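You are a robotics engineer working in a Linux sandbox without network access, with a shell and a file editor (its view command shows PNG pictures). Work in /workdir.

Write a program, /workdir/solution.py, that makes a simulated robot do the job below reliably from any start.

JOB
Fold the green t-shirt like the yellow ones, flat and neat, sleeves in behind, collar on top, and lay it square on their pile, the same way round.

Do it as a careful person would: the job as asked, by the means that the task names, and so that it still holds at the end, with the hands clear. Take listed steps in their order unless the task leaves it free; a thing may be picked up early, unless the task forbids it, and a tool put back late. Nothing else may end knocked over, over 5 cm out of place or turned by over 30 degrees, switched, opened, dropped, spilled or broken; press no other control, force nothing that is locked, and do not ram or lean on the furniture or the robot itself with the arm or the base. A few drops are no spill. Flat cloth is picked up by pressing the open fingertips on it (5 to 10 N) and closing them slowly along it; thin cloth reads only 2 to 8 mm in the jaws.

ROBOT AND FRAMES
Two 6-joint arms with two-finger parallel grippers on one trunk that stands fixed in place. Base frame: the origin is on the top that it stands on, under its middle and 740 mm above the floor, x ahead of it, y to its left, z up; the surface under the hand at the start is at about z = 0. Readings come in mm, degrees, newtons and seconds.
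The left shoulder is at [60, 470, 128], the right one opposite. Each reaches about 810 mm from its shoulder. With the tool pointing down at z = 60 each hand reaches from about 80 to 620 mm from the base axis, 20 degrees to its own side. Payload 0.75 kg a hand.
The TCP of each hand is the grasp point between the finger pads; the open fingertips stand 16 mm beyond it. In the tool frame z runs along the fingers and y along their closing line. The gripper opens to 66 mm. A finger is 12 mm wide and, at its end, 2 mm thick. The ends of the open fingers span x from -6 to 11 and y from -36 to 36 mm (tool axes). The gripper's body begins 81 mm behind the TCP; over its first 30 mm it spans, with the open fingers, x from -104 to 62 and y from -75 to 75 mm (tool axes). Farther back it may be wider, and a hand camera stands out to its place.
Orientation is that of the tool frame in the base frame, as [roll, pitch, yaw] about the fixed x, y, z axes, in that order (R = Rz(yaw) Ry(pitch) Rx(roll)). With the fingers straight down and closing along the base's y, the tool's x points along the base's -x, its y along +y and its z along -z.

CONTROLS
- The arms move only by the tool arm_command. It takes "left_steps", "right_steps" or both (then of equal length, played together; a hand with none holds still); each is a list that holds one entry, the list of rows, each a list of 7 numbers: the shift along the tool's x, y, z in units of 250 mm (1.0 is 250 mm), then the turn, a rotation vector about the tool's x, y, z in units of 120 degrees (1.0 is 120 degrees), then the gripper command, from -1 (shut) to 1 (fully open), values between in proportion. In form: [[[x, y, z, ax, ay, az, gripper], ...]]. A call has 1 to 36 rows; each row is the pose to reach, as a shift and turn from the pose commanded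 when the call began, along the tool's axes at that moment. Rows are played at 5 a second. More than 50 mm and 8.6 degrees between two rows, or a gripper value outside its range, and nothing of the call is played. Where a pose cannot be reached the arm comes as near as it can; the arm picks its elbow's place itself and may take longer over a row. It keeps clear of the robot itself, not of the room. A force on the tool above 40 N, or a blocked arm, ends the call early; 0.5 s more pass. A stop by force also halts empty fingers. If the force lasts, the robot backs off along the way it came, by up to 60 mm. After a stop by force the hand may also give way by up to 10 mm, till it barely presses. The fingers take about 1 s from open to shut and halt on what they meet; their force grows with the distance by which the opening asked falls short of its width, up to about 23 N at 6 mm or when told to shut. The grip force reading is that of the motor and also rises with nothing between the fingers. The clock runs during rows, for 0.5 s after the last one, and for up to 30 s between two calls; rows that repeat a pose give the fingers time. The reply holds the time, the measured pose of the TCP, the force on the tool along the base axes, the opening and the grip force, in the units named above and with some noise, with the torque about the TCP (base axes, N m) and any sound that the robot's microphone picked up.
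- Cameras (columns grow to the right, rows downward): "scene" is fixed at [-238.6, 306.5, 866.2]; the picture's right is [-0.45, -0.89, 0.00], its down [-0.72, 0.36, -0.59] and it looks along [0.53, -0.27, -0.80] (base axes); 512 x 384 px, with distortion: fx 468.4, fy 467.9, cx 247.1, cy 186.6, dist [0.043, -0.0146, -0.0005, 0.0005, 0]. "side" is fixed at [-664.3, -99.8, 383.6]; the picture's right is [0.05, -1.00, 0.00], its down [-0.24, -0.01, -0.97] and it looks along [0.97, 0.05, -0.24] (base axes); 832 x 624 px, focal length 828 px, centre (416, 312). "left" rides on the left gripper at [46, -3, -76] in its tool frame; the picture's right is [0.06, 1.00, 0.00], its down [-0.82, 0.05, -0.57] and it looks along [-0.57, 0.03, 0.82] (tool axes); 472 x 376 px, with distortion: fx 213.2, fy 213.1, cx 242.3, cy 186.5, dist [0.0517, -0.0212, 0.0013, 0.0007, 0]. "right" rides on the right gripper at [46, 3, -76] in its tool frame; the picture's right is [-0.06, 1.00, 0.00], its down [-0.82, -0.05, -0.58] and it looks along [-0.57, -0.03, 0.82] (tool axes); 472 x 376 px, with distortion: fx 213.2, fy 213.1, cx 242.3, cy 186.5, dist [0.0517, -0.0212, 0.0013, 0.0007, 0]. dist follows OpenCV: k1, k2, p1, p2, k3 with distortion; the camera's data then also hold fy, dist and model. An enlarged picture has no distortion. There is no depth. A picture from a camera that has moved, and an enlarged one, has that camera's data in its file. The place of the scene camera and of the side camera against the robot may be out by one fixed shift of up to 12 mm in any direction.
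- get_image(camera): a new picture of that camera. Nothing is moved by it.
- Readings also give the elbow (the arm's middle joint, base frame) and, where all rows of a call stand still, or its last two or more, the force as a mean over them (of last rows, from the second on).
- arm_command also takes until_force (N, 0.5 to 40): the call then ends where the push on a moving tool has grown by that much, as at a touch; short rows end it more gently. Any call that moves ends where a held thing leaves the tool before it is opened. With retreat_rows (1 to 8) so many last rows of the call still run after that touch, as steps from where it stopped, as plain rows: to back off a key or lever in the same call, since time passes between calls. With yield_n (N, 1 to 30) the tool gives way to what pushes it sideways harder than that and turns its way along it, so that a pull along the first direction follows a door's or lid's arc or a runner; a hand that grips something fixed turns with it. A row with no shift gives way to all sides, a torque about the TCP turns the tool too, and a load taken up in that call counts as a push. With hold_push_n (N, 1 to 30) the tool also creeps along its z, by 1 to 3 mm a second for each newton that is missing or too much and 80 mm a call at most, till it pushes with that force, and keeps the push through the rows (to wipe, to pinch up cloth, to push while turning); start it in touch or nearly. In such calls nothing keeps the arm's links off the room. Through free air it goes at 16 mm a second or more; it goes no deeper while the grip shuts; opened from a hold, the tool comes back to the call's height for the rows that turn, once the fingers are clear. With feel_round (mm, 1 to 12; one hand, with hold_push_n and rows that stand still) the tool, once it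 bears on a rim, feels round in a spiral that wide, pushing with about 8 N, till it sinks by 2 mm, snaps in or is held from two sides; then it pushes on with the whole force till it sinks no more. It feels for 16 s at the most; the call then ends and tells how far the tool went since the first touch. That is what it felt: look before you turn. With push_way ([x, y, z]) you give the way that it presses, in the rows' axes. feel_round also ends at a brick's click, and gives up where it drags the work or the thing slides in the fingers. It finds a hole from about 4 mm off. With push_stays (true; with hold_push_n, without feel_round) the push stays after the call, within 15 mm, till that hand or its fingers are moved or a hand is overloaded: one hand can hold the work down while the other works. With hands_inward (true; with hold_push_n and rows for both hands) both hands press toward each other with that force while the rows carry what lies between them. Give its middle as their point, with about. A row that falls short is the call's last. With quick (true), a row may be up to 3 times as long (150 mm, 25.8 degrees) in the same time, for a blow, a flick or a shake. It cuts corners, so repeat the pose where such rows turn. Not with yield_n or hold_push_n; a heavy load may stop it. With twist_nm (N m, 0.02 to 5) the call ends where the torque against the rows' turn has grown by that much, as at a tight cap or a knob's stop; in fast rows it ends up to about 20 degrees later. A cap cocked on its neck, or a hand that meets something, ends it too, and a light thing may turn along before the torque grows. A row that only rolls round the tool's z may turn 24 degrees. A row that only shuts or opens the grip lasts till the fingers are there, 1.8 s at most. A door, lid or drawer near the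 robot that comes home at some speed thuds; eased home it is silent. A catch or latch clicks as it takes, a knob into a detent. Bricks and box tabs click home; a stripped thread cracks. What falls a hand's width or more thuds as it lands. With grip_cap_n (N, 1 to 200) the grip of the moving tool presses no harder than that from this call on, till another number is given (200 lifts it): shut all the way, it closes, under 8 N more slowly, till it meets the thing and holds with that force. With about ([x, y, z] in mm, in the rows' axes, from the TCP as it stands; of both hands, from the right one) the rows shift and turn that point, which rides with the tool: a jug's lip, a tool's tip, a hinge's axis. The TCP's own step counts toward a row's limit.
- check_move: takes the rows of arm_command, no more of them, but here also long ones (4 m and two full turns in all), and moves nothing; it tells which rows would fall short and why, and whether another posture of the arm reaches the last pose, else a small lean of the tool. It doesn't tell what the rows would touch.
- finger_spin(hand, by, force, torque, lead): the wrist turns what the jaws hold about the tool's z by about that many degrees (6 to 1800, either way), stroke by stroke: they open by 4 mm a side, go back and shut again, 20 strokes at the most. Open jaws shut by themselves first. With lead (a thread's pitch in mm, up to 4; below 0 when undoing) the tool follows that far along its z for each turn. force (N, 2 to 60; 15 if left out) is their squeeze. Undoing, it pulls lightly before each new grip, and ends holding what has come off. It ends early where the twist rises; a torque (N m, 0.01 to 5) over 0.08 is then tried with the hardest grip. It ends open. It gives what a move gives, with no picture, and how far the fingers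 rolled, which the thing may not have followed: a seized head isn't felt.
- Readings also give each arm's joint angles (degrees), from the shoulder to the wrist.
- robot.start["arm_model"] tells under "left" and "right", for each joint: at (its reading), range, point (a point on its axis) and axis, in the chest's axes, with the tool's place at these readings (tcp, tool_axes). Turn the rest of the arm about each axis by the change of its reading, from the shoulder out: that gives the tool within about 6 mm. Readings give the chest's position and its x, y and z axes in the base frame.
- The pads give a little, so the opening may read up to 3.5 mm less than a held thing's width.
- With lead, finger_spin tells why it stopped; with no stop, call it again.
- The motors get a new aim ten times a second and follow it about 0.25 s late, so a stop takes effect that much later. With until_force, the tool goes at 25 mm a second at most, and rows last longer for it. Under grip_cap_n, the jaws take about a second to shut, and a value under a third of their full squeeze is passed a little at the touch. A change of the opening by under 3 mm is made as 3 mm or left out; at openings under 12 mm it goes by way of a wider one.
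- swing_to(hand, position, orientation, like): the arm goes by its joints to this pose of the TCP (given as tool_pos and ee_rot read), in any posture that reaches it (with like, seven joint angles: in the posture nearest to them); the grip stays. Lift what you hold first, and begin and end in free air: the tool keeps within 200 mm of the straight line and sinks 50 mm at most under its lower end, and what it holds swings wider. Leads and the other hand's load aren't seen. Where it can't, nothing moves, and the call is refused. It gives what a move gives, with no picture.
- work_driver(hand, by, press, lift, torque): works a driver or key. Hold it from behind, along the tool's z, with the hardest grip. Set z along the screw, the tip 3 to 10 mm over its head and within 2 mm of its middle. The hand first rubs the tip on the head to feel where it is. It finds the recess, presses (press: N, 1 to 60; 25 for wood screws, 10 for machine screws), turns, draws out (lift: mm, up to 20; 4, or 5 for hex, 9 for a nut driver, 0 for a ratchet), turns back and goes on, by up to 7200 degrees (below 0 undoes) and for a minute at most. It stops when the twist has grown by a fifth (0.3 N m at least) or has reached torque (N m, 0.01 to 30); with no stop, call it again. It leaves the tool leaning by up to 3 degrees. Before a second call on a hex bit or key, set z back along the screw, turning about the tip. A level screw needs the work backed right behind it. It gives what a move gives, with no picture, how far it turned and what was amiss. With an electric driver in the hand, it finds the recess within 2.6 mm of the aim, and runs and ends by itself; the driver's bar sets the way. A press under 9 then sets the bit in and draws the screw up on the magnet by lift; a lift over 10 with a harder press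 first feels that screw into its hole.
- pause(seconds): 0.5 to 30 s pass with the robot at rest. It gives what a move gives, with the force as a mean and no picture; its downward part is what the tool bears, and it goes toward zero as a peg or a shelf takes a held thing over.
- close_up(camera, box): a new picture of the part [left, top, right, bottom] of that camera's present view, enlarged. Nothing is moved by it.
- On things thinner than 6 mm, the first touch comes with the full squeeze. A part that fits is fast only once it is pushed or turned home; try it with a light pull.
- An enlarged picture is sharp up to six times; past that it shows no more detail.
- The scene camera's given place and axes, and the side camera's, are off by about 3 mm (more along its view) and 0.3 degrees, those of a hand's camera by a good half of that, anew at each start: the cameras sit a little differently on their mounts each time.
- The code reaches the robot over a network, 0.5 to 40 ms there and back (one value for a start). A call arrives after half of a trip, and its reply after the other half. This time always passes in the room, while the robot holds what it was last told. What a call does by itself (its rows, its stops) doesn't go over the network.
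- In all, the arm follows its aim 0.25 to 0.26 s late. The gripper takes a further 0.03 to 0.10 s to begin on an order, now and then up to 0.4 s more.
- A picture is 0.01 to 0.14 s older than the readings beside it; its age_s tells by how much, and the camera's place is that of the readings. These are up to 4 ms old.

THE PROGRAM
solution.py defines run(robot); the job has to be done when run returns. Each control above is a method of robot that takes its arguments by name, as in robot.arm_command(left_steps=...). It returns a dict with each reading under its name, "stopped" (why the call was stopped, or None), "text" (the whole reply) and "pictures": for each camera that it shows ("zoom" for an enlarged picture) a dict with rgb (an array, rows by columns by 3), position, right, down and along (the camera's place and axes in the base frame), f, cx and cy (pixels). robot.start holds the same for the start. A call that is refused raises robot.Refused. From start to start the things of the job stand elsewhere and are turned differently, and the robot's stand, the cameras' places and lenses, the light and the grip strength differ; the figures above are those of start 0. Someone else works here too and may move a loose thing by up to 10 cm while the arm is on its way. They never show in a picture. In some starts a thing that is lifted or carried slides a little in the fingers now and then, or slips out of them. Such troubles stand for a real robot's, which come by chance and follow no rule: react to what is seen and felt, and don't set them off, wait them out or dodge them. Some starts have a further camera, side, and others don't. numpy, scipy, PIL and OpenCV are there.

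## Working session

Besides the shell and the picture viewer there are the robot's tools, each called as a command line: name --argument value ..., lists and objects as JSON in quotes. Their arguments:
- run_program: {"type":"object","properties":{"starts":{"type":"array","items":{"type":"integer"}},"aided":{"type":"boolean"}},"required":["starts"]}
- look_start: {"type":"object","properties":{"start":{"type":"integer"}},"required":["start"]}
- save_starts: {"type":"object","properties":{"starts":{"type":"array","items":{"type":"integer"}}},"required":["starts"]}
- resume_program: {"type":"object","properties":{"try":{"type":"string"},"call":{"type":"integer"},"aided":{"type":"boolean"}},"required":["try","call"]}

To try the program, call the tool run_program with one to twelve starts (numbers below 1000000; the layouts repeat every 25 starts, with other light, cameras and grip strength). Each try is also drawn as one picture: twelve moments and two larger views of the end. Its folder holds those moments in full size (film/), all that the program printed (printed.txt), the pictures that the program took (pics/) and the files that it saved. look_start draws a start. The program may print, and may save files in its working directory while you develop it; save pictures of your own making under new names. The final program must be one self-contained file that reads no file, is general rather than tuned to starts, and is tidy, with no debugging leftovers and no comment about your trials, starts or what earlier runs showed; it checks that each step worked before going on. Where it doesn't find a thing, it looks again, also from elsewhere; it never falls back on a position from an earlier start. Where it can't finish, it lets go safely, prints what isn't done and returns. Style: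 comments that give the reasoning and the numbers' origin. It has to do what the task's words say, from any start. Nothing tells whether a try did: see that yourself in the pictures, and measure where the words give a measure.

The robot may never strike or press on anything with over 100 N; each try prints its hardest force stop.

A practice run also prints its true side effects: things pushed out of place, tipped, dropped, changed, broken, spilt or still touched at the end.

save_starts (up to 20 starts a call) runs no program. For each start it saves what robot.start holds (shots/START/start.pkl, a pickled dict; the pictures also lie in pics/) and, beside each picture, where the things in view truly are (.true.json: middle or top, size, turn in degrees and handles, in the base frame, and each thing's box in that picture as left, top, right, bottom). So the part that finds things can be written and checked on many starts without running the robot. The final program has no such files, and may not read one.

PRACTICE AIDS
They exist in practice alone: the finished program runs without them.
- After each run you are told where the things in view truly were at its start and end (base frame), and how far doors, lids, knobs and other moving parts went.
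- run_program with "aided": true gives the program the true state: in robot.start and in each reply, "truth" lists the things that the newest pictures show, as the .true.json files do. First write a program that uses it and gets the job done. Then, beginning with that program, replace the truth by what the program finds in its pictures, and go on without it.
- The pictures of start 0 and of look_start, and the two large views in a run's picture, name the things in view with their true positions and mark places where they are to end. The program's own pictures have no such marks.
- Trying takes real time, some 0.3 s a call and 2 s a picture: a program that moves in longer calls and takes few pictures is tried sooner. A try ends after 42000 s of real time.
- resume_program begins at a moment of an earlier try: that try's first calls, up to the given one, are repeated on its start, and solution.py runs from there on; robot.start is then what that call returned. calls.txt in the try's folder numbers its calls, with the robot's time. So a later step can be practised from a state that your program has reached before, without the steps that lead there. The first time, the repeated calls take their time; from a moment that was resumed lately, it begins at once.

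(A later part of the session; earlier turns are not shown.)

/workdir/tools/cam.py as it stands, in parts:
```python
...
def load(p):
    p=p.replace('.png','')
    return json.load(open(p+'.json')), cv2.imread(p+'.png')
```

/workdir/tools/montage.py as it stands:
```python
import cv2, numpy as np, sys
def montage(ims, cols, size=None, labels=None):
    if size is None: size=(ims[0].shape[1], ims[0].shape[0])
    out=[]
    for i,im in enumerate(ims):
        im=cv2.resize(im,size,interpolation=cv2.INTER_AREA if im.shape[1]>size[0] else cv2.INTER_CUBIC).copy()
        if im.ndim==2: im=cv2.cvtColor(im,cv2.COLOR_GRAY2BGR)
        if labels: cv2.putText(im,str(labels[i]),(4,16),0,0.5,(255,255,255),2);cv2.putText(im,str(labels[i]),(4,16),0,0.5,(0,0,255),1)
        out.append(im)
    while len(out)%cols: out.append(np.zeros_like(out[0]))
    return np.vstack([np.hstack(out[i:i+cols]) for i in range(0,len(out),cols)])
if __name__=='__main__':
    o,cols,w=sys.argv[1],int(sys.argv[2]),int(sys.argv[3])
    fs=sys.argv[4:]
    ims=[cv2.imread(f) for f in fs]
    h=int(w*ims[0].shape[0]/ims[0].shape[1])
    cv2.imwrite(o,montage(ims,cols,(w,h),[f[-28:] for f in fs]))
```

```bash
cd /workdir && cat src/d_view.py src/e_see.py src/f_room.py
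```

```text
# ------------------------------------------------------------------- cameras
class View:
    """One picture and the place of its camera."""

    def __init__(self, camera, picture, reading):
        self.camera, self.rgb = camera, picture['rgb']
        self.focal = np.array([picture['f'], picture.get('fy') or picture['f']], float)
        self.centre = np.array([picture['cx'], picture['cy']], float)
        self.dist = np.array(np.zeros(5) if picture.get('dist') is None else picture['dist'], float)
        self.given = (np.array(picture['position'], float),
                      np.array([picture[k] for k in ('right', 'down', 'along')], float).T)
        self.pos, self.axes = self.given
        self.clear = np.ones(self.rgb.shape[:2], np.uint8)
        if camera in HANDS:
            self.joints = joint_angles(camera, reading)
            tcp, tool = forward(camera, self.joints)
            self.mount = tool.T @ (self.pos - tcp), tool.T @ self.axes
            self.hide_fingers(reading[camera + '_gripper_width'])

    def hide_fingers(self, opening):
        """Blank the hand's own fingers: two wedges from the fingertips to the picture's rim."""
        rows, cols = self.clear.shape
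        offset, axes = self.mount
        for side in (-1, 1):
            tip = (np.array([0, side * (opening / 2 - 7), 16]) - offset) @ axes
            u, v = tip[:2] / tip[2] * self.focal + self.centre - (0, 26)
            inner = u + side * 0.3 * (rows - v) * (opening > 15)
            wedge = [(u, v), (u + side * cols, v + 10), (u + side * cols, rows), (inner, rows)]
            cv2.fillPoly(self.clear, [np.int32(wedge)], 0)

    def correct(self, error):
        """Place the camera by its error: turn (3), shift (3) and the arm's joint offsets (6)."""
        pos, axes = self.given
        if self.camera in HANDS:
            tcp, tool = forward(self.camera, self.joints + error[6:])
            pos, axes = tcp + tool @ self.mount[0], tool @ self.mount[1]
        self.pos = pos + axes @ error[3:6]
        self.axes = axes @ turned(np.eye(3), error[:3])

    def pixels(self, points):
        """Where points show in the picture; far outside it for those that are not in view."""
        p = ((points - self.pos) @ self.axes).astype(np.float32)
        depth = np.maximum(p[..., 2], 1)
        x, y = p[..., 0] / depth, p[..., 1] / depth
        r2 = np.minimum(x * x + y * y, 9)
        k1, k2, p1, p2, k3 = self.dist.astype(np.float32)
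        gain = 1 + r2 * (k1 + r2 * (k2 + r2 * k3))
        uv = np.stack([x * gain + 2 * p1 * x * y + p2 * (r2 + 2 * x * x),
                       y * gain + 2 * p2 * x * y + p1 * (r2 + 2 * y * y)], -1)
        uv = (uv * self.focal + self.centre).astype(np.float32)
        uv[(p[..., 2] < 1) | (r2 > 2.6)] = -1000    # beyond the corners the lens model folds back
        return uv

    def rays(self, uv):
        """Unit rays through pixels, in the camera's own axes."""
        matrix = np.array([[self.focal[0], 0, self.centre[0]],
                           [0, self.focal[1], self.centre[1]], [0, 0, 1]])
        xy = cv2.undistortPoints(np.float64(uv).reshape(-1, 1, 2), matrix, self.dist).reshape(-1, 2)
        ray = np.c_[xy, np.ones(len(xy))]
        return ray / norm(ray)[:, None]

    def sample(self, points):
        """The colours at a grid of points, and which of these points are in the clear picture."""
        uv = self.pixels(points)
        rgb = cv2.remap(self.rgb, uv, None, cv2.INTER_LINEAR, borderMode=cv2.BORDER_REPLICATE)
        return rgb.astype(np.float32), cv2.remap(self.clear, uv, None, cv2.INTER_NEAREST) > 0


def plane(xs, ys, zs):
    """A grid of points; one of the three coordinates is a single number."""
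    return np.stack(np.meshgrid(xs, ys, zs, indexing='ij'), -1).squeeze().astype(np.float32)


def landmarks(view, grid):
    """SIFT features of a view that is first flattened on a plane, so that all views look alike."""
    rgb, seen = view.sample(grid)
    seen = cv2.erode(np.uint8(seen & (rgb.max(-1) > 40)), np.ones((7, 7), np.uint8))
    # Blue shows wood grain and mortar best; the logarithm evens out the cameras' brightness.
    grey = np.uint8(np.clip(70 * np.log(rgb @ np.float32([.15, .3, .75]) + 10) - 140, 0, 255))
    keys, looks = cv2.SIFT_create(600, contrastThreshold=0.008).detectAndCompute(grey, seen)
    if len(keys) < 3:
        return None
    spots = np.float32([k.pt for k in keys])[:, None]
    points = cv2.remap(grid, spots, None, cv2.INTER_LINEAR)[:, 0]
    return points, view.rays(view.pixels(points)), looks


def matches(views, grid, gate):
    """Pairs of like features at most gate apart on the plane: view, view, ray, ray in each row."""
    marks = [(i, m) for i, m in enumerate(landmarks(v, grid) for v in views) if m]
    found = [np.zeros((0, 8))]
    for n, (i, (points_i, rays_i, looks_i)) in enumerate(marks):
        for j, (points_j, rays_j, looks_j) in marks[:n]:
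            unlike = (looks_i ** 2).sum(1)[:, None] + (looks_j ** 2).sum(1) - 2 * looks_i @ looks_j.T
            apart = (points_i ** 2).sum(1)[:, None] + (points_j ** 2).sum(1) - 2 * points_i @ points_j.T
            unlike[apart > gate ** 2] = 1e6
            best = unlike.argmin(1)
            first, second = np.partition(unlike, 1, axis=1)[:, :2].T
            # Lowe's ratio test (0.7, squared), and each must be the other's best match.
            ok = (first < 0.5 * second) & (first < 220 ** 2)
            ok &= unlike.argmin(0)[best] == np.arange(len(best))
            found.append(np.c_[np.tile((i, j), (ok.sum(), 1)), rays_i[ok], rays_j[best[ok]]])
    return np.vstack(found)


def calibrate(views, wall):
    """Find each camera's error (see View.correct) by making all views agree with each other.

    The hands' cameras are turned by degrees against their readings, which is centimetres on the
    table. A constant offset in each joint explains that, and it tells where the fingers truly are.
    """
    cameras = sorted({v.camera for v in views})
    # Spreads to be expected: mounts as the robot's data give them, joints as far as they are off.
    hand = [.2] * 3 + [1.5] * 3 + [1.2, .7, .7, 3, 3, 4]
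    fixed = [.25] * 3 + [5.] * 3
    spreads = [hand if c in HANDS else fixed for c in cameras]
    cuts, spread = np.cumsum([len(s) for s in spreads]), np.r_[np.concatenate(spreads), 30.]

    def apply(x):
        errors = dict(zip(cameras, np.split(x, cuts)))
        for view in views:
            view.correct(errors[view.camera])
        return errors

    def misfit(x, pairs, on_wall):
        """How far, as an angle in hand-camera pixels, the two rays of each pair miss each other."""
        apply(x)
        pos, axes = np.array([v.pos for v in views]), np.array([v.axes for v in views])
        i, j = pairs[:, :2].astype(int).T
        a = np.einsum('nij,nj->ni', axes[i], pairs[:, 2:5])
        b = np.einsum('nij,nj->ni', axes[j], pairs[:, 5:8])
        base = pos[j] - pos[i]
        skew = (base * np.cross(a, b)).sum(1) / np.sqrt(
            (np.cross(base, a) ** 2 + np.cross(base, b) ** 2).sum(1) + 1)
        # Features on the wall must also meet in its plane; those on the table may be at any height.
        far_a = (wall + x[-1] - pos[i, 0]) / np.maximum(a[:, 0], .05)
        far_b = (wall + x[-1] - pos[j, 0]) / np.maximum(b[:, 0], .05)
        gap = (a * far_a[:, None] - b * far_b[:, None] - base)[:, 1:]
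        gap *= (2 * np.clip(np.minimum(a[:, 0], b[:, 0]), .3, 1) / (far_a + far_b))[:, None]
        return 213 * np.where(on_wall[:, None], gap, np.c_[skew, 0 * skew])

    x = np.zeros(len(spread))
    # A second round on the corrected views needs only a narrow gate, which keeps like bricks apart.
    for gate, scales in ((110, (20, 20, 10, 10, 5, 5, 3, 3, 2, 2)), (25, (3, 2, 1.5, 1.5, 1, 1))):
        apply(x)
        across = np.arange(-800, 800, 2.5)
        behind = matches(views, plane(wall + x[-1], across, np.arange(0, 600, 2.5)), gate)
        below = matches(views, plane(np.arange(-200, wall, 2.5), across, 10), gate + 15)
        pairs = np.vstack([behind, below])
        on_wall = np.arange(len(pairs)) < len(behind)
        for scale in scales:    # Gauss-Newton; false matches lose weight as the scale narrows
            miss = misfit(x, pairs, on_wall)
            slope = np.stack([(misfit(x + step, pairs, on_wall) - miss).ravel() / 1e-3
                              for step in 1e-3 * np.eye(len(x))], 1)
            weight = np.repeat((1 + (norm(miss) / scale) ** 2) ** -2, 2) / max(scale, 1.5) ** 2
            x -= np.linalg.solve(slope.T @ (slope * weight[:, None]) + np.diag(spread ** -2),
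                                 slope.T @ (weight * miss.ravel()) + x / spread ** 2)
    agreeing = int((norm(misfit(x, pairs, on_wall)) < 1).sum())
    return apply(x), agreeing


# -------------------------------------------------------------------- seeing
CELL = 2.5    # mm; about what a hand camera resolves from 450 mm up
MAP_X, MAP_Y = np.arange(-160, 800, CELL), np.arange(-560, 660, CELL)


def cells(points):
    """Row and column of plane points in a map of the table."""
    return (np.asarray(points, float) - (MAP_X[0], MAP_Y[0])) / CELL


def spots(mask):
    """The plane points of the set cells of a map."""
    return np.argwhere(mask) * CELL + (MAP_X[0], MAP_Y[0])


def outline_of(mask):
    return spots(mask & ~ndimage.binary_erosion(mask))


def lookup(table_map, points):
    return ndimage.map_coordinates(table_map, np.moveaxis(cells(points), -1, 0), order=1, mode='nearest')


def filled(polygon):
    mask = np.zeros((len(MAP_X), len(MAP_Y)), np.uint8)
    cv2.fillPoly(mask, [np.int32(np.round(16 * cells(polygon)[:, ::-1]))], 1, shift=4)
    return mask > 0


def signed_distance(mask):
    """mm to the outline of a mask, below zero inside it."""
    outside, inside = (cv2.distanceTransform(np.uint8(m), cv2.DIST_L2, cv2.DIST_MASK_PRECISE)
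                       for m in (~mask, mask))
    return CELL * np.where(mask, .5 - inside, outside - .5)


def largest(mask, thinnest=3, share=1.):
    """The largest patch of a mask and those with at least that share of its area.

    They come without holes and without parts thinner than so many cells.
    """
    mask = cv2.morphologyEx(np.uint8(mask), cv2.MORPH_OPEN, np.ones((thinnest, thinnest), np.uint8))
    outlines = cv2.findContours(mask, cv2.RETR_EXTERNAL, cv2.CHAIN_APPROX_SIMPLE)[0]
    areas = [cv2.contourArea(outline) for outline in outlines]
    kept = [outline for outline, area in zip(outlines, areas) if area >= share * max(areas)]
    return cv2.drawContours(np.zeros_like(mask), kept, -1, 1, -1) > 0


def tone(rgb):
    """Hue (0 red, 1 yellow), less its rise with brightness. It parts table, wall and yellow shirts."""
    return (rgb[..., 1] - rgb[..., 2]) / np.maximum(rgb[..., 0] - rgb[..., 2], 1) - 0.0016 * rgb[..., 0]


def saturation(rgb):
    return 1 - rgb.min(-1) / np.maximum(rgb.max(-1), 1)


def table_look(view):
    """Tone, saturation and red of the table in a view: cast and exposure differ among pictures."""
    rgb, seen = view.sample(plane(np.arange(-50, 560, 10), np.arange(-400, 400, 10), 0))
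    wood = rgb[seen & (saturation(rgb) > .3) & (rgb[..., 0] > np.maximum(rgb[..., 1], 100))]
    if len(wood) < 50:
        return None
    # The tone is taken below the median, since a part of these samples may lie on the yellow shirts.
    return np.percentile(tone(wood), 40), np.median(saturation(wood)), np.median(wood[:, 0])


def greenness(rgb, table=None):
    """+1 on the shirt, -1 off it: nothing else on the table is more green than both red and blue."""
    excess = (rgb[..., 1] - np.maximum(rgb[..., 0], rgb[..., 2] + 3)) / (rgb[..., 1] + 10)
    return np.clip(excess / 0.08, -1, 1)


def yellowness(rgb, table):
    """The yellow shirts' tone lies 0.13 to 0.2 above the table's; dark pixels have no sure tone."""
    score = np.clip((tone(rgb) - table[0] - 0.08) / 0.03, -1, 1)
    vivid = (saturation(rgb) > 0.65 * table[1]) & (rgb[..., 0] > np.maximum(rgb[..., 1], 110))
    return np.where(vivid, score, -1)


def drabness(rgb, table):
    """The basket has under 0.65 of the table's saturation or, in its own shadow, of its brightness."""
    likeness = np.minimum(saturation(rgb) / table[1], rgb[..., 0] / table[2])
    return np.where(greenness(rgb) < 1, np.clip((.71 - likeness) / .06, -1, 1), -1)


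def bareness(rgb, table):
    """The wall's tone lies 0.12 below the table's, and the wall is darker."""
    return np.clip((tone(rgb) + 0.0016 * (rgb[..., 0] - 200) - table[0] + 0.12) / 0.04, -1, 1)


def fuse(views, measure, height):
    """A map of a measure (-1 to 1) on the level plane at that height; 0 where nothing was seen."""
    grid = plane(MAP_X, MAP_Y, height)
    total, weights = np.zeros(grid.shape[:2], np.float32), 1e-5
    for view in views:
        table = table_look(view)
        if table is None and measure is not greenness:
            continue
        rgb, seen = view.sample(grid)
        score = measure(rgb, table)
        # The robot is black or dark grey: it hides the table rather than tells about it.
        bright = rgb.max(-1)
        robot = (bright < 30) | ((bright < 110) & (saturation(rgb) < .3)) | (rgb[..., 2] > rgb[..., 1])
        seen &= ~(robot & (score < .5))
        # Near and steep views count most: they are the sharpest and err least with height.
        ray = grid - np.float32(view.pos)
        far2 = (ray * ray).sum(-1)
        weight = seen * (view.focal[0] ** 2 * ray[..., 2] ** 4 / far2 ** 3) ** 1.5
        total, weights = total + weight * score, weights + weight
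    return np.float32(total / weights)


def far_edge(views):
    """x of the table's far edge, where the wall begins."""
    profile = fuse(views, bareness, 0)[:, abs(MAP_Y + 80) < 260].mean(1)
    return MAP_X[np.cumsum(profile * (MAP_X > 350)).argmax()]


def shading(view, grid):
    """Fine shading without the overall brightness, and where it is in view."""
    rgb, seen = view.sample(grid)
    light = np.log(rgb.sum(-1) + 20)
    return cv2.GaussianBlur(light, (0, 0), 1) - cv2.GaussianBlur(light, (0, 0), 4), seen


class Pile:
    """The top yellow shirt: middle, heading of its collar, length, width and the height of its top."""

    def __init__(self, views, known=None):
        self.top = known.top if known else 40.
        self.find_outline(views)
        if known:
            self.heading = known.heading + wrap(self.heading - known.heading, 180)
            return
        steep = [v for v in views if v.camera in HANDS
                 and norm(v.pos[:2] - self.middle) < 1.2 * (v.pos[2] - self.top)]
        self.top = max(np.arange(15., 100, 2), key=lambda z: self.agreement(steep, z))
        self.find_outline(views)
        # The collar is the only marked shading on the shirt.
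        marks, count = 0, 1e-3
        for texture, seen in (shading(view, self.grid(self.top)) for view in steep):
            seen = ndimage.binary_erosion(seen, iterations=6, border_value=1)
            marks, count = marks + (abs(texture) * seen).sum(1), count + seen.sum(1)
        ends = np.array_split(marks / count, 3) if steep else [np.zeros(1)] * 3
        if ends[0].mean() > ends[2].mean():
            self.heading = wrap(self.heading + 180)

    def find_outline(self, views):
        yellow = fuse(views, yellowness, self.top)
        core = largest(cv2.GaussianBlur(yellow, (0, 0), 1) > 0, 15)
        # The core is free of streaks of light grain; the collar's tips lie within 15 mm of it.
        points = spots(largest((yellow > 0) & (signed_distance(core) < 15)))
        if len(points) * CELL ** 2 < 100 ** 2:
            raise Setback('the yellow pile is not in view')
        _, size, turn = cv2.minAreaRect(np.float32(points))
        self.heading = wrap(turn + 90 * (size[1] > size[0]), 180)
        low, high = np.percentile(placed(points, 0, -self.heading), (.3, 99.7), axis=0)
        self.middle = placed((low + high) / 2, 0, self.heading)
        self.length, self.width = high - low + CELL

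    def grid(self, height):
        """Points on the shirt, 25 mm in from its edges."""
        half = np.array([self.length, self.width]) / 2 - 25
        grid = plane(np.arange(-half[0], half[0], 1.5), np.arange(-half[1], half[1], 1.5), height)
        grid[..., :2] = placed(grid[..., :2], self.middle, self.heading)
        return grid

    def agreement(self, views, height):
        """How well the views' shading coincides at that height; it is best at the true top."""
        layers = [np.clip(texture, -.05, .05) * seen
                  for texture, seen in (shading(v, self.grid(height)) for v in views)]
        return (sum(layers) ** 2 - sum(layer ** 2 for layer in layers)).sum() if layers else 0

    def outline(self, margin=0.):
        half = np.array([self.length, self.width]) / 2 + margin
        return placed(half * [(1, 1), (-1, 1), (-1, -1), (1, -1)], self.middle, self.heading)


# ------------------------------------------------------------------ the room
# Balls (x, y, z, radius in the tool frame) that hold fingers, rail, camera, bracket and wrist.
BALLS = np.array([(0, 0, -8, 24), (0, 22, -48, 24), (0, -22, -48, 24), (0, 48, -100, 30),
                  (0, -48, -100, 30), (36, 0, -100, 32), (-40, 0, -100, 32), (-80, 0, -100, 28),
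                  (0, 0, -150, 45), (0, 0, -200, 48)], float)
# The robot's mast leans back from a post at the origin. Radii and heights as the cameras show them.
MAST, MAST_SLOPE, POST, POST_TOP, BASKET_RIM = 28., .33, 48., 110., 72.
ARM_FOOT, TURRET, TURRET_TOP = 115., 65., 200.    # each arm stands on a plate and turns on a turret
# How far from its shoulder a hand gets: upright, to pinch, and leaning, to put cloth down.
REACH, LONG_REACH, NEAREST = 610., 700., 185.


def body(hand, q):
    """Middles and radii of the balls round a hand and its forearm at the joint angles q."""
    tcp, axes = forward(hand, q)
    wrist, along = tcp - HAND * axes[:, 2], (rot_z(q[0]) @ rot_y(q[1] + q[2]))[:, 2]
    forearm = wrist - np.outer((60, 120, 180, 240), along)
    return np.vstack([tcp + BALLS[:, :3] @ axes.T, forearm]), np.r_[BALLS[:, 3], [42] * 4]


def gap_between(one, other):
    return (norm(one[0][:, None] - other[0]) - one[1][:, None] - other[1]).min()


class Room:
    """What the shirt and the hands must keep clear of: wall, basket, pile and the robot's feet."""

    def __init__(self, views):
        self.far, self.pile = far_edge(views), Pile(views)
        self.to_basket = np.full((len(MAP_X), len(MAP_Y)), 1000.)
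        self.update(views)

    def update(self, views):
        """Find the basket in these views, and map the free part of the table anew."""
        # At the rim's height, the foot of the wall shows up to 40 mm before the table's edge.
        ahead = ((MAP_X > 200) & (MAP_X < self.far - 45))[:, None] & (abs(MAP_Y) < 530)
        basket = largest((fuse(views, drabness, BASKET_RIM) > 0) & ahead, 35)
        if basket.any():
            self.to_basket = signed_distance(basket)
        table = plane(MAP_X, MAP_Y, 0)[..., :2]
        self.to_pile = signed_distance(filled(self.pile.outline(4)))
        # Cloth rides up on the pile, but the basket turns it over. Behind the post the table may end.
        self.free = np.min([self.to_basket - 15, self.to_pile + 5, self.far - table[..., 0], table[..., 0] + POST,
                            norm(table) - POST] + [norm(table - SHOULDER[h][:2]) - ARM_FOOT for h in HANDS], 0)

    def ground(self, xy, doubt):
        """Height of what the cloth lies on at this point; within doubt of the pile's edge, the table."""
        return self.pile.top if lookup(self.to_pile, [xy])[0] < -doubt else 0.

    def clearance(self, balls):
        """How far a body keeps off wall, basket and robot, and all but its fingers off pile and table."""
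        middles, radii = balls
        xy, z = middles[:, :2], middles[:, 2]
        mast = np.hypot(xy[:, 0] + MAST_SLOPE * np.maximum(z - POST_TOP, 0), xy[:, 1]) - MAST
        solid = np.min([self.far + 12 - xy[:, 0], np.maximum(lookup(self.to_basket, xy), z - BASKET_RIM),
                        np.maximum(norm(xy) - POST, z - POST_TOP), mast]
                       + [np.maximum(norm(xy - SHOULDER[h][:2]) - TURRET, z - TURRET_TOP) for h in HANDS], 0)
        below = np.minimum(np.maximum(lookup(self.to_pile, xy), z - self.pile.top), z)
        return min((solid - radii).min(), (below - radii)[3:].min())

    def access(self, hand, xy, reach=REACH):
        """By how many mm points on the table lie within the part where this hand can work."""
        out = norm(xy - SHOULDER[hand][:2])
        return np.min([reach - out, out - NEAREST, self.far - 50 - xy[..., 0], norm(xy) - POST - 25,
                       lookup(self.to_basket, xy) - 50], 0)

    def place(self, outline, visits, headings, curtain=None):
        """Origin and heading that give an outline the most room, with its visits in reach.

        A visit is a hand, a point in the outline's frame and that hand's reach there. The curtain
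        (hand -> point) is where the cloth hangs down before it is laid, between mast and wall.
        """
        rim = along(np.vstack([outline, outline[:1]]), 30)
        cover = np.vstack([rim] + [rim.mean(0) + part * (rim[::2] - rim.mean(0)) for part in (.25, .6)])
        origins = plane(np.arange(90, self.far, 7.5), np.arange(-400, 400, 7.5), 0)[..., :2].reshape(-1, 2)
        options = []
        for turn in headings:
            margins = [lookup(self.free, origins[:, None] + placed(cover, 0, turn)).min(1)]
            # Cloth may brush a thing but a hand must get there: its margins count double.
            margins += [2 * self.access(hand, origins + placed(point, 0, turn), reach)
                        for hand, point, reach in visits]
            if curtain:
                hanging = origins[:, None] + placed(along(list(curtain.values()), 30), 0, turn)
                margins.append(np.maximum(hanging[..., 0], abs(hanging[..., 1])).min(1) - POST)
                for hand, point in curtain.items():
                    top = origins + placed(point, 0, turn)
                    out = norm(top - SHOULDER[hand][:2])
                    margins += [2 * (LONG_REACH - out), 2 * (out - 120), 2 * (self.far - 25 - top[:, 0])]
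            score = -special.logsumexp(-np.array(margins) / 10, axis=0)    # a soft minimum
            options.append((score.max(), turn, score.argmax()))
        _, turn, best = max(options)
        return Lie(origins[best].astype(float), turn)
```

```bash
cd /workdir && ls runs | tail -40; ls runs/016_start615 | head -100; grep -n "fold_sides\|fold_in_half\|tuck_hem\|find_strip" runs/016_start615/log.txt | head -30; tail -5 runs/016_start615/calls.txt
```

```text
013_start317
013_start319
013_start322
013_start323
014_start405
014_start406
014_start407
014_start408
014_start409
014_start411
014_start412
014_start415
014_start416
014_start418
014_start420
014_start421
015_start505
015_start506
015_start507
015_start508
015_start509
015_start510
015_start511
015_start512
015_start513
015_start514
015_start518
015_start521
016_start600
016_start601
016_start602
016_start603
016_start604
016_start609
016_start613
016_start615
016_start616
016_start617
016_start619
016_start622
calls.txt
d001_get_bearings.pkl
d002_find_ends.pkl
d004_pinch.pkl
d008_pinch.pkl
d012_find_ends.pkl
d014_pinch.pkl
d018_find_ends.pkl
d020_pinch.pkl
d024_find_ends.pkl
d026_pinch.pkl
d031_find_strip.pkl
d033_pinch.pkl
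d037_find_strip.pkl
d039_pinch.pkl
d043_find_strip.pkl
d045_pinch.pkl
d050_inspect.pkl
film
film.png
log.txt
pics
printed.txt
s003_nip.jpg
s005_trail.jpg
s006_trail.jpg
s007_nip.jpg
s009_carry.jpg
s010_lay_doubled.jpg
s011_release.jpg
s013_nip.jpg
s015_carry.jpg
s016_lay_doubled.jpg
s017_release.jpg
s019_nip.jpg
s021_carry.jpg
s022_lay_by_hem.jpg
s023_release.jpg
s025_nip.jpg
s027_carry.jpg
s028_fold_sides.jpg
s029_fold_sides.jpg
s030_release.jpg
s032_nip.jpg
s034_tuck_hem.jpg
s035_tuck_hem.jpg
s036_release.jpg
s038_nip.jpg
s040_fold_in_half.jpg
s041_fold_in_half.jpg
s042_release.jpg
s044_nip.jpg
s046_stack.jpg
s047_carry.jpg
s048_stack.jpg
s049_release.jpg
s051_end.jpg
solution.py
state042_take_far_corners.pkl
state059_lay_doubled.pkl
state083_lay_doubled.pkl
state099_lay_by_hem.pkl
state125_fold_sides.pkl
state157_fold_in_half.pkl
state209_stack.pkl
state235_inspect.pkl
134:> fold_sides (Lie([143. 106.],-12.2,m1.9),Lie([159. 126.],-15.5,m3.3)) t=157 real=3735
150:    SNAP 28 fold_sides corners [[212, 180, 2], [283, 253, 84], [506, -11, 11], [384, -119, 3]] neck [598, -35, 67] open 0.48 top 152.0
154:    SNAP 29 fold_sides corners [[176, 150, 2], [143, 119, 3], [451, -64, 9], [344, -155, 1]] neck [462, -170, 2] open 0.5 top 22.0
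160:  > find_strip (-45,10.0) t=183 real=4606
164:  < find_strip Strip([162. 128.],-44.1,L440 W169 stray7)
168:< fold_sides Strip([162. 128.],-44.1,L440 W169 stray7)
169:> fold_in_half (Strip([162. 128.],-44.1,L440 W169 stray7)) t=196 real=4654
170:  > tuck_hem (Strip([162. 128.],-44.1,L440 W169 stray7)) t=196 real=4654
183:      SNAP 34 tuck_hem corners [[338, 7, 12], [264, -16, 2], [436, -55, 9], [328, -146, 1]] neck [447, -160, 2] open 0.27 top 127.0
187:      SNAP 35 tuck_hem corners [[325, 18, 3], [242, 0, 2], [432, -51, 10], [325, -143, 1]] neck [445, -156, 2] open 0.37 top 31.0
193:    > find_strip (-44.8,15.0) t=214 real=5196
197:    < find_strip Strip([232.  65.],-46.9,L324 W167 stray9)
198:  < tuck_hem Strip([232.  65.],-46.9,L324 W167 stray9)
211:    SNAP 40 fold_in_half corners [[255, 105, 43], [216, 7, 10], [308, 60, 16], [216, -16, 1]] neck [317, -45, 2] open 0.26 top 98.0
215:    SNAP 41 fold_in_half corners [[234, 129, 19], [208, 23, 15], [290, 90, 29], [207, 6, 3]] neck [303, -7, 2] open 0.25 top 41.0
221:  > find_strip (-47.0,20.0) t=241 real=5913
225:  < find_strip Strip([157. 127.],-43.7,L213 W179 stray3)
226:< fold_in_half Strip([157. 127.],-43.7,L213 W179 stray3)
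246 292.7 s get_image
247 295.0 s arm_command
248 295.1 s get_image
249 295.1 s get_image
250 295.1 s get_image
```

```bash
cd /workdir && sed -n 150,160p runs/016_start615/calls.txt; ls runs/016_start609/*.jpg | tail -12; tail -3 runs/016_start609/log.txt | cut -c1-1500; cat tools/crop.py; cat tools/build.py; python3 - <<'E'
import pickle
s=pickle.load(open('runs/016_start615/state157_fold_in_half.pkl','rb'))
print(s['t'], s['args'], s['room']['pile'], s['room']['far'], [v['camera'] for v in s['views']])
E
```

```text
150 189.7 s arm_command
151 189.8 s get_image
152 189.8 s get_image
153 192.4 s arm_command
154 192.4 s get_image
155 193.1 s close_up
156 195.7 s arm_command
157 195.7 s get_image
158 200.5 s arm_command
159 200.5 s get_image
160 200.6 s get_image
runs/016_start609/s023_release.jpg
runs/016_start609/s025_nip.jpg
runs/016_start609/s027_carry.jpg
runs/016_start609/s028_fold_sides.jpg
runs/016_start609/s029_fold_sides.jpg
runs/016_start609/s030_release.jpg
runs/016_start609/s032_nip.jpg
runs/016_start609/s034_stack.jpg
runs/016_start609/s035_carry.jpg
runs/016_start609/s036_stack.jpg
runs/016_start609/s037_release.jpg
runs/016_start609/s039_end.jpg
SNAP 39 end corners [[241, -201, 43], [232, -250, 46], [236, -211, 57], [242, -229, 50]] neck [285, -237, 45] open 0.29 top 88.0
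PILE {'top': np.float64(35.0), 'heading': -4.763648986816406, 'middle': array([ 163., -239.]), 'length': np.float64(219.0410763029554), 'width': np.float64(180.65560969243572)} {'name': 'folded yellow t-shirt', 'centre': [166.0, -239.0, 31.0], 'size': [189.0, 229.0, 21.0], 'yaw': -94.0, 'tilt': 0, 'foot_top_z': [21.0, 42.0]}
END 233.1 5781.0757348537445 {'name': 'green t-shirt', 'centre': [167.0, -224.0, 59.0], 'corners': [[242.0, -347.0, 46.0], [270.0, -141.0, 68.0], [80.0, -145.0, 48.0], [58.0, -314.0, 53.0]], 'top_z': 88.0, 'own_corners': [[241.0, -201.0, 43.0], [232.0, -250.0, 46.0], [236.0, -211.0, 57.0], [242.0, -229.0, 50.0]], 'lies_open': 0.29, 'neck': [285.0, -237.0, 45.0]}
"""crop.py cols RUN/START:n,... : chosen snapshots (scene | side), cropped round the green cloth"""
import sys,glob,cv2,numpy as np
sys.path.insert(0,'/workdir/tools')
from montage import montage
cols=int(sys.argv[1]); ims=[]
for a in sys.argv[2:]:
    r,rest=a.split('/'); s,ns=rest.split(':')
    for n in ns.split(','):
        f=glob.glob(f'/workdir/runs/{r}_start{s}*/s{int(n):03d}_*.jpg')[0]; im=cv2.imread(f)
        for x in (im[:,:832],im[:,832:]):
            if x.shape[1]==0: continue
            q=x.astype(int); g=np.argwhere(cv2.erode(np.uint8((q[...,1]>q[...,2]*1.3+3)&(q[...,1]>q[...,0]*1.12+2)&(q[...,1]<150)),np.ones((5,5),np.uint8)))
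            c=(np.percentile(g,1,axis=0)+np.percentile(g,99,axis=0))/2 if len(g) else np.array([312,416]); h=150
            y0,x0=int(np.clip(c[0]-h-15,0,624-2*h)),int(np.clip(c[1]-h,0,832-2*h)); x=cv2.convertScaleAbs(cv2.resize(x[y0:y0+2*h,x0:x0+2*h],(480,480),interpolation=cv2.INTER_CUBIC),alpha=1.35)
            cv2.putText(x,s+'/'+f.split('/')[-1][1:-4],(8,24),0,.7,(255,255,255),2); ims.append(x)
w=1920//cols; cv2.imwrite('/workdir/view/sheet.jpg',montage(ims,cols,(w,w)))
"""build.py [dev file]: concatenates src/ (and a dev hook file) into solution.py"""
import sys,glob
s=''.join(open(f).read() for f in sorted(glob.glob('/workdir/src/[a-y]_*.py')))
for f in sys.argv[1:]: s+='\n\n'+open(f).read()
open('/workdir/solution.py','w').write(s)
195.7 [('lie', array([162.33660202, 127.89977231]), np.float64(-44.120724217538026), None, {'length': np.float64(440.0), 'width': np.float64(169.0), 'stray': np.float64(6.809645105818788)})] {'top': np.float64(37.0), 'heading': 0.0, 'middle': array([ 101.25, -221.25]), 'length': np.float64(220.0), 'width': np.float64(180.0)} 687.5 ['scene', 'left', 'right', 'left', 'right', 'left']
```

```bash
cd /workdir && python3 tools/crop.py 4 016/609:30,32,34,35,36,37,39 && ls runs/016_start609/pics | tail -12
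```

```text
203_right.json
203_right.png
205_right.json
205_right.png
207_right.json
207_right.png
209_scene.json
209_scene.png
210_scene.json
210_scene.png
211_side.json
211_side.png
```

View /workdir/view/sheet.jpg

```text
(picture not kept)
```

```bash
cd /workdir && python3 tools/crop.py 4 016/615:30,32,47,51 && grep -n "SNAP 30" runs/016_start615/log.txt; grep -n "find_collar" -A3 runs/016_start615/log.txt | tail -12 | cut -c1-200
```

```text
158:    SNAP 30 release corners [[176, 149, 2], [144, 119, 3], [451, -64, 9], [343, -156, 1]] neck [462, -170, 2] open 0.5 top 22.0
131:  > find_collar (Lie([159. 126.],-15.5,m3.3),4.0) t=157 real=3731
132:  < find_collar -20
133-< spread (Lie([143. 106.],-12.2,m1.9),Lie([159. 126.],-15.5,m3.3))
134-> fold_sides (Lie([143. 106.],-12.2,m1.9),Lie([159. 126.],-15.5,m3.3)) t=157 real=3735
135-  > pinch ({right:fn,left:fn}) t=157 real=3735
--
165:  > find_collar (Lie([175. 116.],-44.1,m0.0),10.0) t=192 real=4640
166-    #156 t=195.7 rows 10 real 10 r [ 440. -151.  214.] w 64.2 g 0.1 Fz -5 
167-WOULD FAIL the collar is not in the middle
168-< fold_sides Strip([162. 128.],-44.1,L440 W169 stray7)
```

View /workdir/view/sheet.jpg

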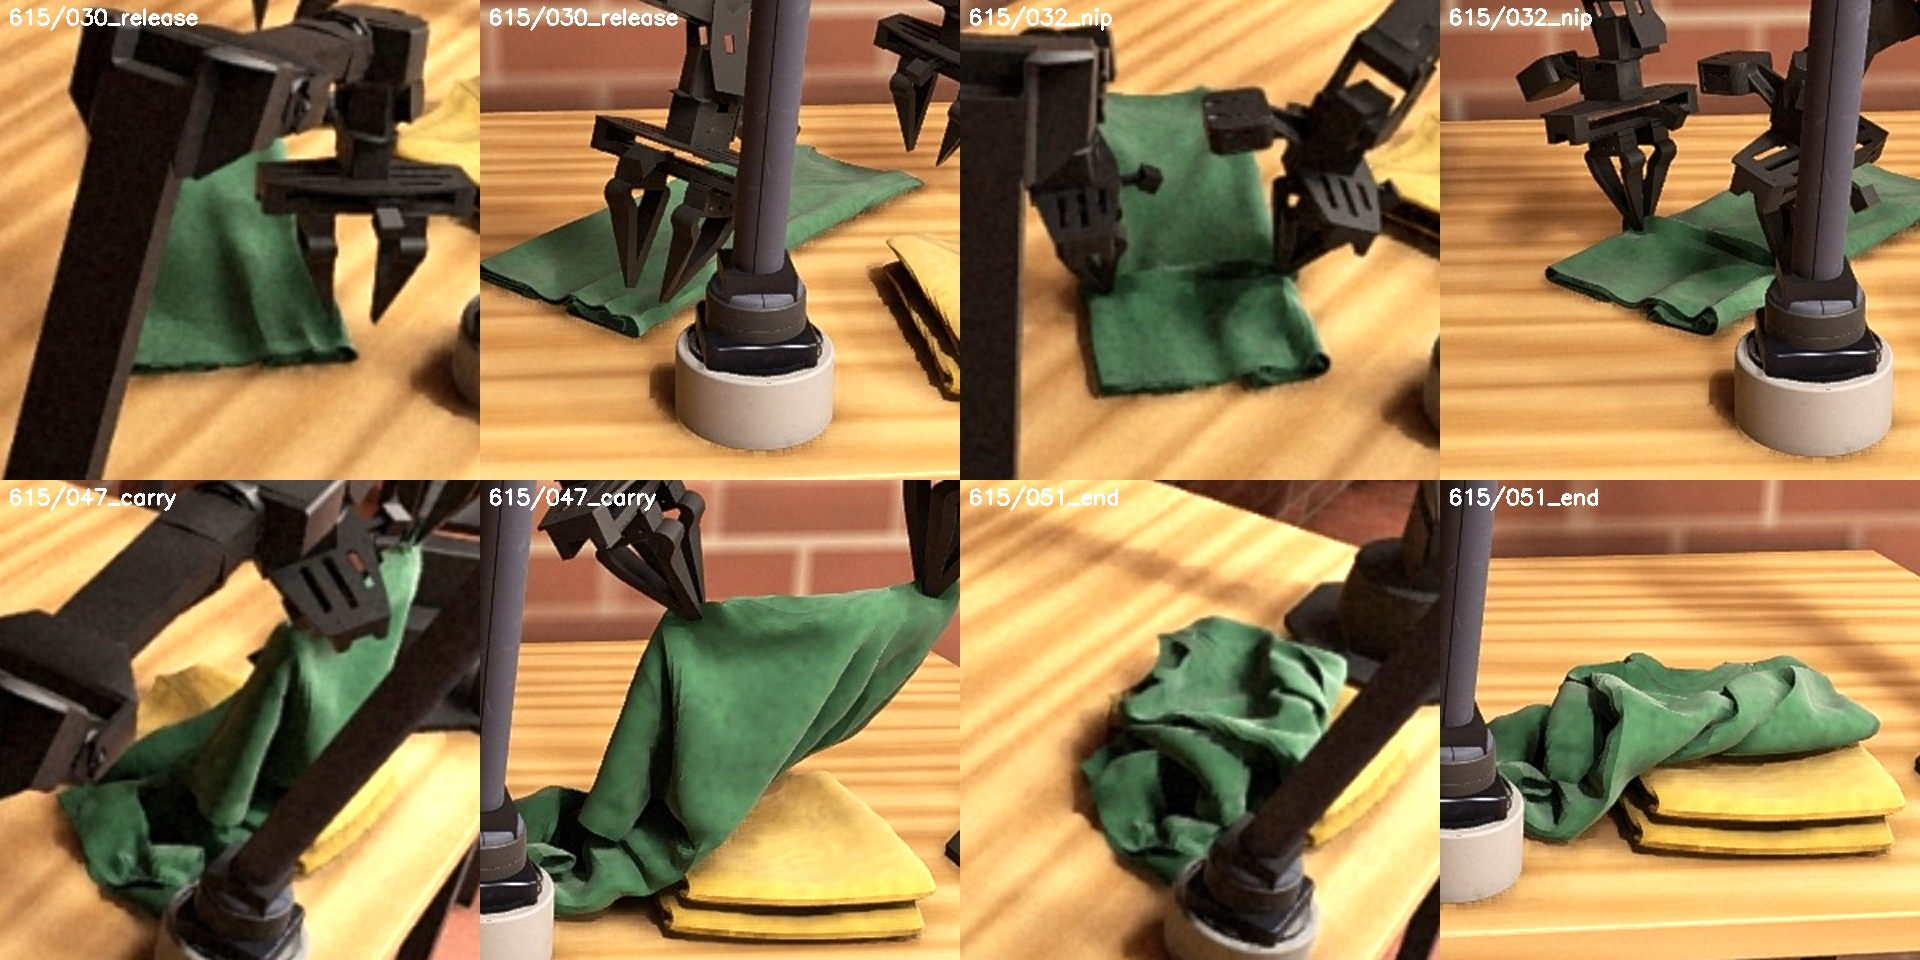

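```bash
cd /workdir && ls runs/016_start609/*.pkl | tail -8 && grep -n "> stack" -A22 runs/016_start609/log.txt | cut -c1-220 && sed -n 150,175p runs/016_start609/calls.txt; cat tools/sim.py | head -80; cat /tmp/kin.sh
```

```text
runs/016_start609/d038_inspect.pkl
runs/016_start609/state042_take_far_corners.pkl
runs/016_start609/state059_lay_doubled.pkl
runs/016_start609/state083_lay_doubled.pkl
runs/016_start609/state099_lay_by_hem.pkl
runs/016_start609/state125_fold_sides.pkl
runs/016_start609/state156_stack.pkl
runs/016_start609/state182_inspect.pkl
168:> stack (Strip([122. 236.],-45.1,L433 W158 stray8)) t=191 real=4901
169-  > look_at_pile () t=191 real=4901
170-    #157 t=193.8 rows 8 real 5 r [ 131. -301.  318.] w 65.8 g 0.1 Fz 3 
171-    #159 t=195.3 rows 5 real 5 r [ 171. -215.  316.] w 65.8 g 0.0 Fz -4 
172-    #161 t=197.3 rows 7 real 5 r [ 379. -301.  348.] w 65.8 g 0.0 Fz -8 
173-  < look_at_pile (View,View,View)
174-  > take_edges (Strip([122. 236.],-45.1,L433 W158 stray8),201.0,10.0,14.0,90.0,34.0) t=197 real=4921
175-    > pinch ({left:fn,right:fn},34.0,10.0,0.0) t=197 real=4921
176-      #163 t=202.4 rows 17 real 13 l [330. 154. 144.] w 65.8 g 0.0 Fz 2 r [194.  13. 139.] w 65.8 g 0.1 Fz -0 
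177-      > nip ({left:P([311. 139.   0.],y45,l[-7. -7.]),right:P([219.  48.   0.],y45,l[14. 14.])},5.0,18.0) t=202 real=4938
178-        #166 t=204.8 rows 4 real 17 l [318. 143.  33.] w 32.8 g 0.1 Fz 3 r [221.  40.  31.] w 35.9 g 0.0 Fz 3 
179-        #167 t=205.9 rows 3 real 39 l [316. 139.  16.] w 33.0 g 0.5 Fz 12 r [222.  42.  18.] w 32.8 g 0.1 Fz 11 
180-        #168 t=209.0 rows 6 real 133 l [312. 143.  32.] w 3.4 g 18.2 Fz -4 r [218.  34.  24.] w 3.6 g 19.2 Fz -5 
181-        SNAP 32 nip corners [[156, 205, 2], [142, 215, 2], [386, 53, 5], [290, -23, 1]] neck [405, -54, 2] open 0.45 top 37.0
182-        POSES {left:P([308. 137.  36.],y45,l[-7. -7.]),right:P([217.  48.  39.],y45,l[14. 14.])} TIPS [308. 142.  20.] [219.  40.  12.]
183-  < take_edges fn
184-  > guide ({left:[356.  99. 251.],right:[254.  -1. 251.]}) t=209 real=5133
185-    #171 t=211.3 rows 8 real 92 l [358.  95. 262.] w 3.4 g 19.0 Fz -6 r [251.  -2. 238.] w 3.6 g 19.3 Fz -3 
186-    SNAP 34 stack corners [[326, 127, 72], [309, 115, 70], [376, 76, 99], [310, 58, 83]] neck [362, 38, 27] open 0.14 top 263.0
187-    POSES {left:P([356.  99. 251.],y45,l[0. 0.]),right:P([254.  -1. 251.],y45,l[24. 18.])} TIPS [355.  98. 248.] [255.   4. 228.]
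188-  > carry ({left:[ 340. -184.  286.],right:[ 328. -327.  286.]}) t=211 real=5229
189-    > guide ({left:[355.  72. 263.],right:[261. -35. 263.]},{left:[352.   4. 277.],right:[ 278. -119.  277.]},{left:[346. -95. 284.],right:[ 304. -233.  284.]},{left:[ 340. -184.  286.],right:[ 328. -327.  286.]}) t=
190-      #174 t=214.8 rows 12 real 146 l [ 330. -177.  284.] w 3.4 g 18.0 Fz -3 r [ 323. -324.  298.] w 3.6 g 18.9 Fz 4 
150 188.6 s arm_command
151 188.6 s get_image
152 188.6 s get_image
153 191.0 s arm_command
154 191.0 s get_image
155 191.6 s close_up
156 191.6 s close_up
157 193.8 s arm_command
158 193.8 s get_image
159 195.3 s arm_command
160 195.4 s get_image
161 197.3 s arm_command
162 197.3 s get_image
163 202.4 s arm_command
164 202.4 s get_image
165 202.5 s get_image
166 204.8 s arm_command
167 205.9 s arm_command
168 209.0 s arm_command
169 209.0 s get_image
170 209.0 s get_image
171 211.3 s arm_command
172 211.3 s get_image
173 211.3 s get_image
174 214.8 s arm_command
175 214.8 s get_image
"""Cheap stand-in world (one-layer cloth, no self-contact, ideal arms) for logic tests: sim.py START [seed]"""
import sys, os, pickle, time, importlib.util, shutil, numpy as np, cv2
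sys.path.insert(0,'/workdir/tools')
from truth import truth
from scipy.spatial import Delaunay
from scipy import sparse
from scipy.spatial.transform import Rotation as Rot
S=int(sys.argv[1]); SEED=int(sys.argv[2]) if len(sys.argv)>2 else 0
d=f'/tmp/sim/{SEED}_start{S}'; shutil.rmtree(d,ignore_errors=True); os.makedirs(d); os.chdir(d)
sp=importlib.util.spec_from_file_location('sol','/workdir/solution.py');M=importlib.util.module_from_spec(sp);sp.loader.exec_module(M)
M.calibrate=lambda views,wall:({v.camera:np.zeros(12 if v.camera in M.HANDS else 6) for v in views},999)
rng=np.random.default_rng(SEED+S*100); T=truth(S); TP=T.get('pile') or dict(centre=[58,-198],yaw=-68)
PC,PH=np.array(TP['centre'][:2],float),TP['yaw']+90; BK=np.array(T['basket']['centre'][:2]); FARX=BK[0]+180; MU=float(os.environ.get('MU',.5))
class Cloth:
    def __init__(s):
        H=np.array([M.HEM,M.ARMPIT,M.CUFF,M.SLEEVE,M.SEAM,M.COLLAR_TIP,M.NAPE]); out=np.vstack([H,(H*[1,-1])[::-1]]); rim=M.along(np.vstack([out,out[:1]]),19); c=np.float32(out)
        g=np.array([(i*16.5,(j+.5*(i%2))*19) for i in range(32) for j in range(-16,17)]); g=g[[cv2.pointPolygonTest(c,tuple(map(float,p)),True)>9 for p in g]]
        P=s.P=np.vstack([rim,g]); t=Delaunay(P).simplices; ar=lambda t:((P[t[:,1]]-P[t[:,0]])*(P[t[:,2]]-P[t[:,0]])[:,::-1]*[1,-1]).sum(1)/2
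        t=t[[cv2.pointPolygonTest(c,tuple(map(float,p)),True)>1 for p in P[t].mean(1)]]; s.tri=t; A=abs(ar(t)); n=len(P); E={}
        for k,(a,b,c_) in enumerate(t):
            for i,j,o in((a,b,c_),(b,c_,a),(c_,a,b)): E.setdefault((min(i,j),max(i,j)),[]).append((o,k))
        e=np.array(list(E)); s.D=sparse.csr_matrix((np.tile([1.,-1],len(e)),(np.repeat(np.arange(len(e)),2),e.ravel())),(len(e),n)); s.DT=s.D.T.tocsr(); s.L=np.linalg.norm(s.D@P,axis=1)
        K=sparse.lil_matrix((n,n))
        for (i,j),os_ in E.items():
            if len(os_)==2:
                idx=[i,j,os_[0][0],os_[1][0]]; w=np.linalg.svd(np.c_[P[idx],np.ones(4)].T)[2][-1]; w=w/abs(w[2])*s.L[0]/(2*A[os_[0][1]]/np.linalg.norm(P[i]-P[j]))/s.L[0]
                K[np.ix_(idx,idx)]+=np.outer(w,w)*((P[i]-P[j])**2).sum()/(A[os_[0][1]]+A[os_[1][1]])*2
        s.K=K.tocsr()*9810*14**3*(A.sum()/n)**-1    # per unit node mass; bending length 20 mm
        s.k=2.2e6; s.x=np.c_[P,np.full(n,2.)]; s.v=0*s.x; s.pins={}; s.calm=0
        s.corner=[int(np.linalg.norm(P-p,axis=1).argmin()) for p in(M.HEM,M.HEM*[1,-1],M.SLEEVE*[1,-1],M.SLEEVE,M.NAPE)]
    def ground(s):
        q=M.placed(s.x[:,:2]-PC,0,-PH); inside=np.minimum(110-abs(q[:,0]),90-abs(q[:,1])); return 2+np.clip(inside*2+20,0,38)
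    def run(s,T,a,b):
        if not s.pins and s.calm>2: return
        dt=4e-4; n=int(T/dt); x,v=s.x,s.v; x0=x.copy()
        P=[(i,a[h][0]+loc@a[h][1].T,b[h][0]+loc@b[h][1].T) for h,(i,loc) in s.pins.items()]
        for k in range(n):
            if k%10==0: g=s.ground()
            dd=s.D@x; l=np.sqrt(np.einsum('ij,ij->i',dd,dd))+1e-6; w=s.k*(s.L/l-1); w[w>0]*=.3
            f=s.DT@(dd*w[:,None]-(s.D@v)*100)-s.K@x; f[:,2]-=9810; v+=dt*f; v*=1-dt*3
            push=np.clip((g-x[:,2])/dt,None,150)-v[:,2]; c=push>0
            if c.any():
                vt=v[c,:2]; sp=np.sqrt((vt*vt).sum(1))+1e-9; v[c,:2]=vt*np.maximum(1-MU*push[c]/sp,0)[:,None]; v[c,2]+=push[c]
            for i,p,q in P: v[i]=(p+(q-p)*(k+1)/n-x[i])/dt*.2
            x+=dt*v
        s.calm=s.calm+1 if abs(x-x0).max()<.5 and not s.pins else 0
class Refused(Exception): pass
class Robot:
    Refused=Refused
    def __init__(s):
        s.st=pickle.load(open(f'/workdir/shots/{S}/start.pkl','rb')); s.t=0; s.w={h:66. for h in M.HANDS}; s.c=c=Cloth(); s.frames=[]
        s.pose={h:(np.array(s.st[h+'_tool_pos']),Rot.from_euler('xyz',s.st[h+'_ee_rot'],degrees=True).as_matrix()) for h in M.HANDS}
        s.mount={h:(s.pose[h][1].T@(s.st['pictures'][h]['position']-s.pose[h][0]),s.pose[h][1].T@np.array([s.st['pictures'][h][k] for k in('right','down','along')]).T) for h in M.HANDS}
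        if os.environ.get('KIN') or os.environ.get('FLAT'): c.x[:,:2]+=1000; s.start=s.reading(); s.start['pictures']={k:s.picture(k) for k in('scene','left','right')}; return
        c.x[:,:2]=M.placed((c.P-[220,0])*[1,rng.choice([-1,1])],[1000,1000],rng.uniform(0,360)); i=int(np.linalg.norm(c.P-[rng.uniform(150,260),rng.uniform(-70,70)],axis=1).argmin()); c.pins['x']=([i],np.zeros((1,3))); p=c.x[i].copy(); I=np.eye(3)
        for dz,tt in((420,1.5),(0,1),(-380,1.5)): q=p+[0,0,dz]; c.run(tt,{'x':(p,I)},{'x':(q,I)}); p=q
        c.pins={}; c.x[:,:2]+=T['green']['centre'][:2]-c.x[:,:2].mean(0); c.run(.3,0,0)
        s.start=s.reading(); s.start['pictures']={k:s.picture(k) for k in('scene','left','right')}
    def reading(s):
        r=dict(time=s.t,stopped=None,text=''); x=s.c.x
        for h in M.HANDS:
            p,R=s.pose[h]; q=M.inverse(h,p,R); q[[0,3,5]]*=-M.SIDE[h]
            r.update({h+'_tool_pos':p.copy(),h+'_ee_rot':Rot.from_matrix(R).as_euler('xyz',degrees=True),h+'_gripper_width':3. if h in s.c.pins else round(s.w[h]),h+'_grip_force':0,h+'_ft_force':[0,0,0],h+'_joint angles':[q[0],q[1],0,*q[2:]]})
        r['truth']=[dict(name='green',centre=x.mean(0),own_corners=x[s.c.corner[:4]].copy(),neck=x[s.c.corner[4]].copy(),top_z=round(x[:,2].max()))]
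        return r
    def arm_command(s,**k):
        hs=[h for h in M.HANDS if h+'_steps' in k]; n=len(k[hs[0]+'_steps'][0]); assert 1<=n<=36; p0=dict(s.pose); s.cmd=getattr(s,'cmd',dict(s.pose)); p0=dict(s.cmd)
        for i in range(n):
            a=dict(s.pose); T=.2
            for h in hs:
                r=np.array(k[h+'_steps'][0][i]); p=p0[h][0]+p0[h][1]@r[:3]*250; R=p0[h][1]@Rot.from_rotvec(r[3:6]*120,degrees=True).as_matrix()
                assert np.linalg.norm(p-s.cmd[h][0])<=50 and np.degrees(Rot.from_matrix(R@s.cmd[h][1].T).magnitude())<=8.6 and abs(r[6])<=1
                s.cmd[h]=(p,R); tip=p+16*R[:,2]; s.pose[h]=(p+[0,0,max(0,3-tip[2])],R); w=(r[6]+1)*33
                if w!=s.w[h] and np.linalg.norm(p-a[h][0])<9: T=.6
                if w==0 and s.w[h]>0:
                    dist=np.linalg.norm((s.c.x-tip)*[1,1,.4],axis=1); idx=np.argsort(dist)[:4]; idx=idx[dist[idx]<15]
                    if len(idx): s.c.pins[h]=(idx,(s.c.x[idx]-s.pose[h][0])@R*[.7,.5,0]+[0,0,14])
                if w>0: s.c.pins.pop(h,None)
                s.w[h]=w
            s.c.run(T,a,s.pose); s.t+=T
#!/bin/bash
s=$1; K=$2 KIN=1 python3 /workdir/tools/sim.py $s $3 > /tmp/kin_$s.txt 2>&1
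f=/tmp/sim/$3_start$s/log.txt
echo "$s K$2 $(grep -c Traceback /tmp/kin_$s.txt) $(grep -E '< find_strip' $f | sed 's/.*Strip//' | tr '\n' ' ') $(grep -E 'SETBACK|WOULD' $f | sed 's/^ *//' | cut -c1-70 | tr '\n' '|') $(grep -c '> inspect' $f)"
```

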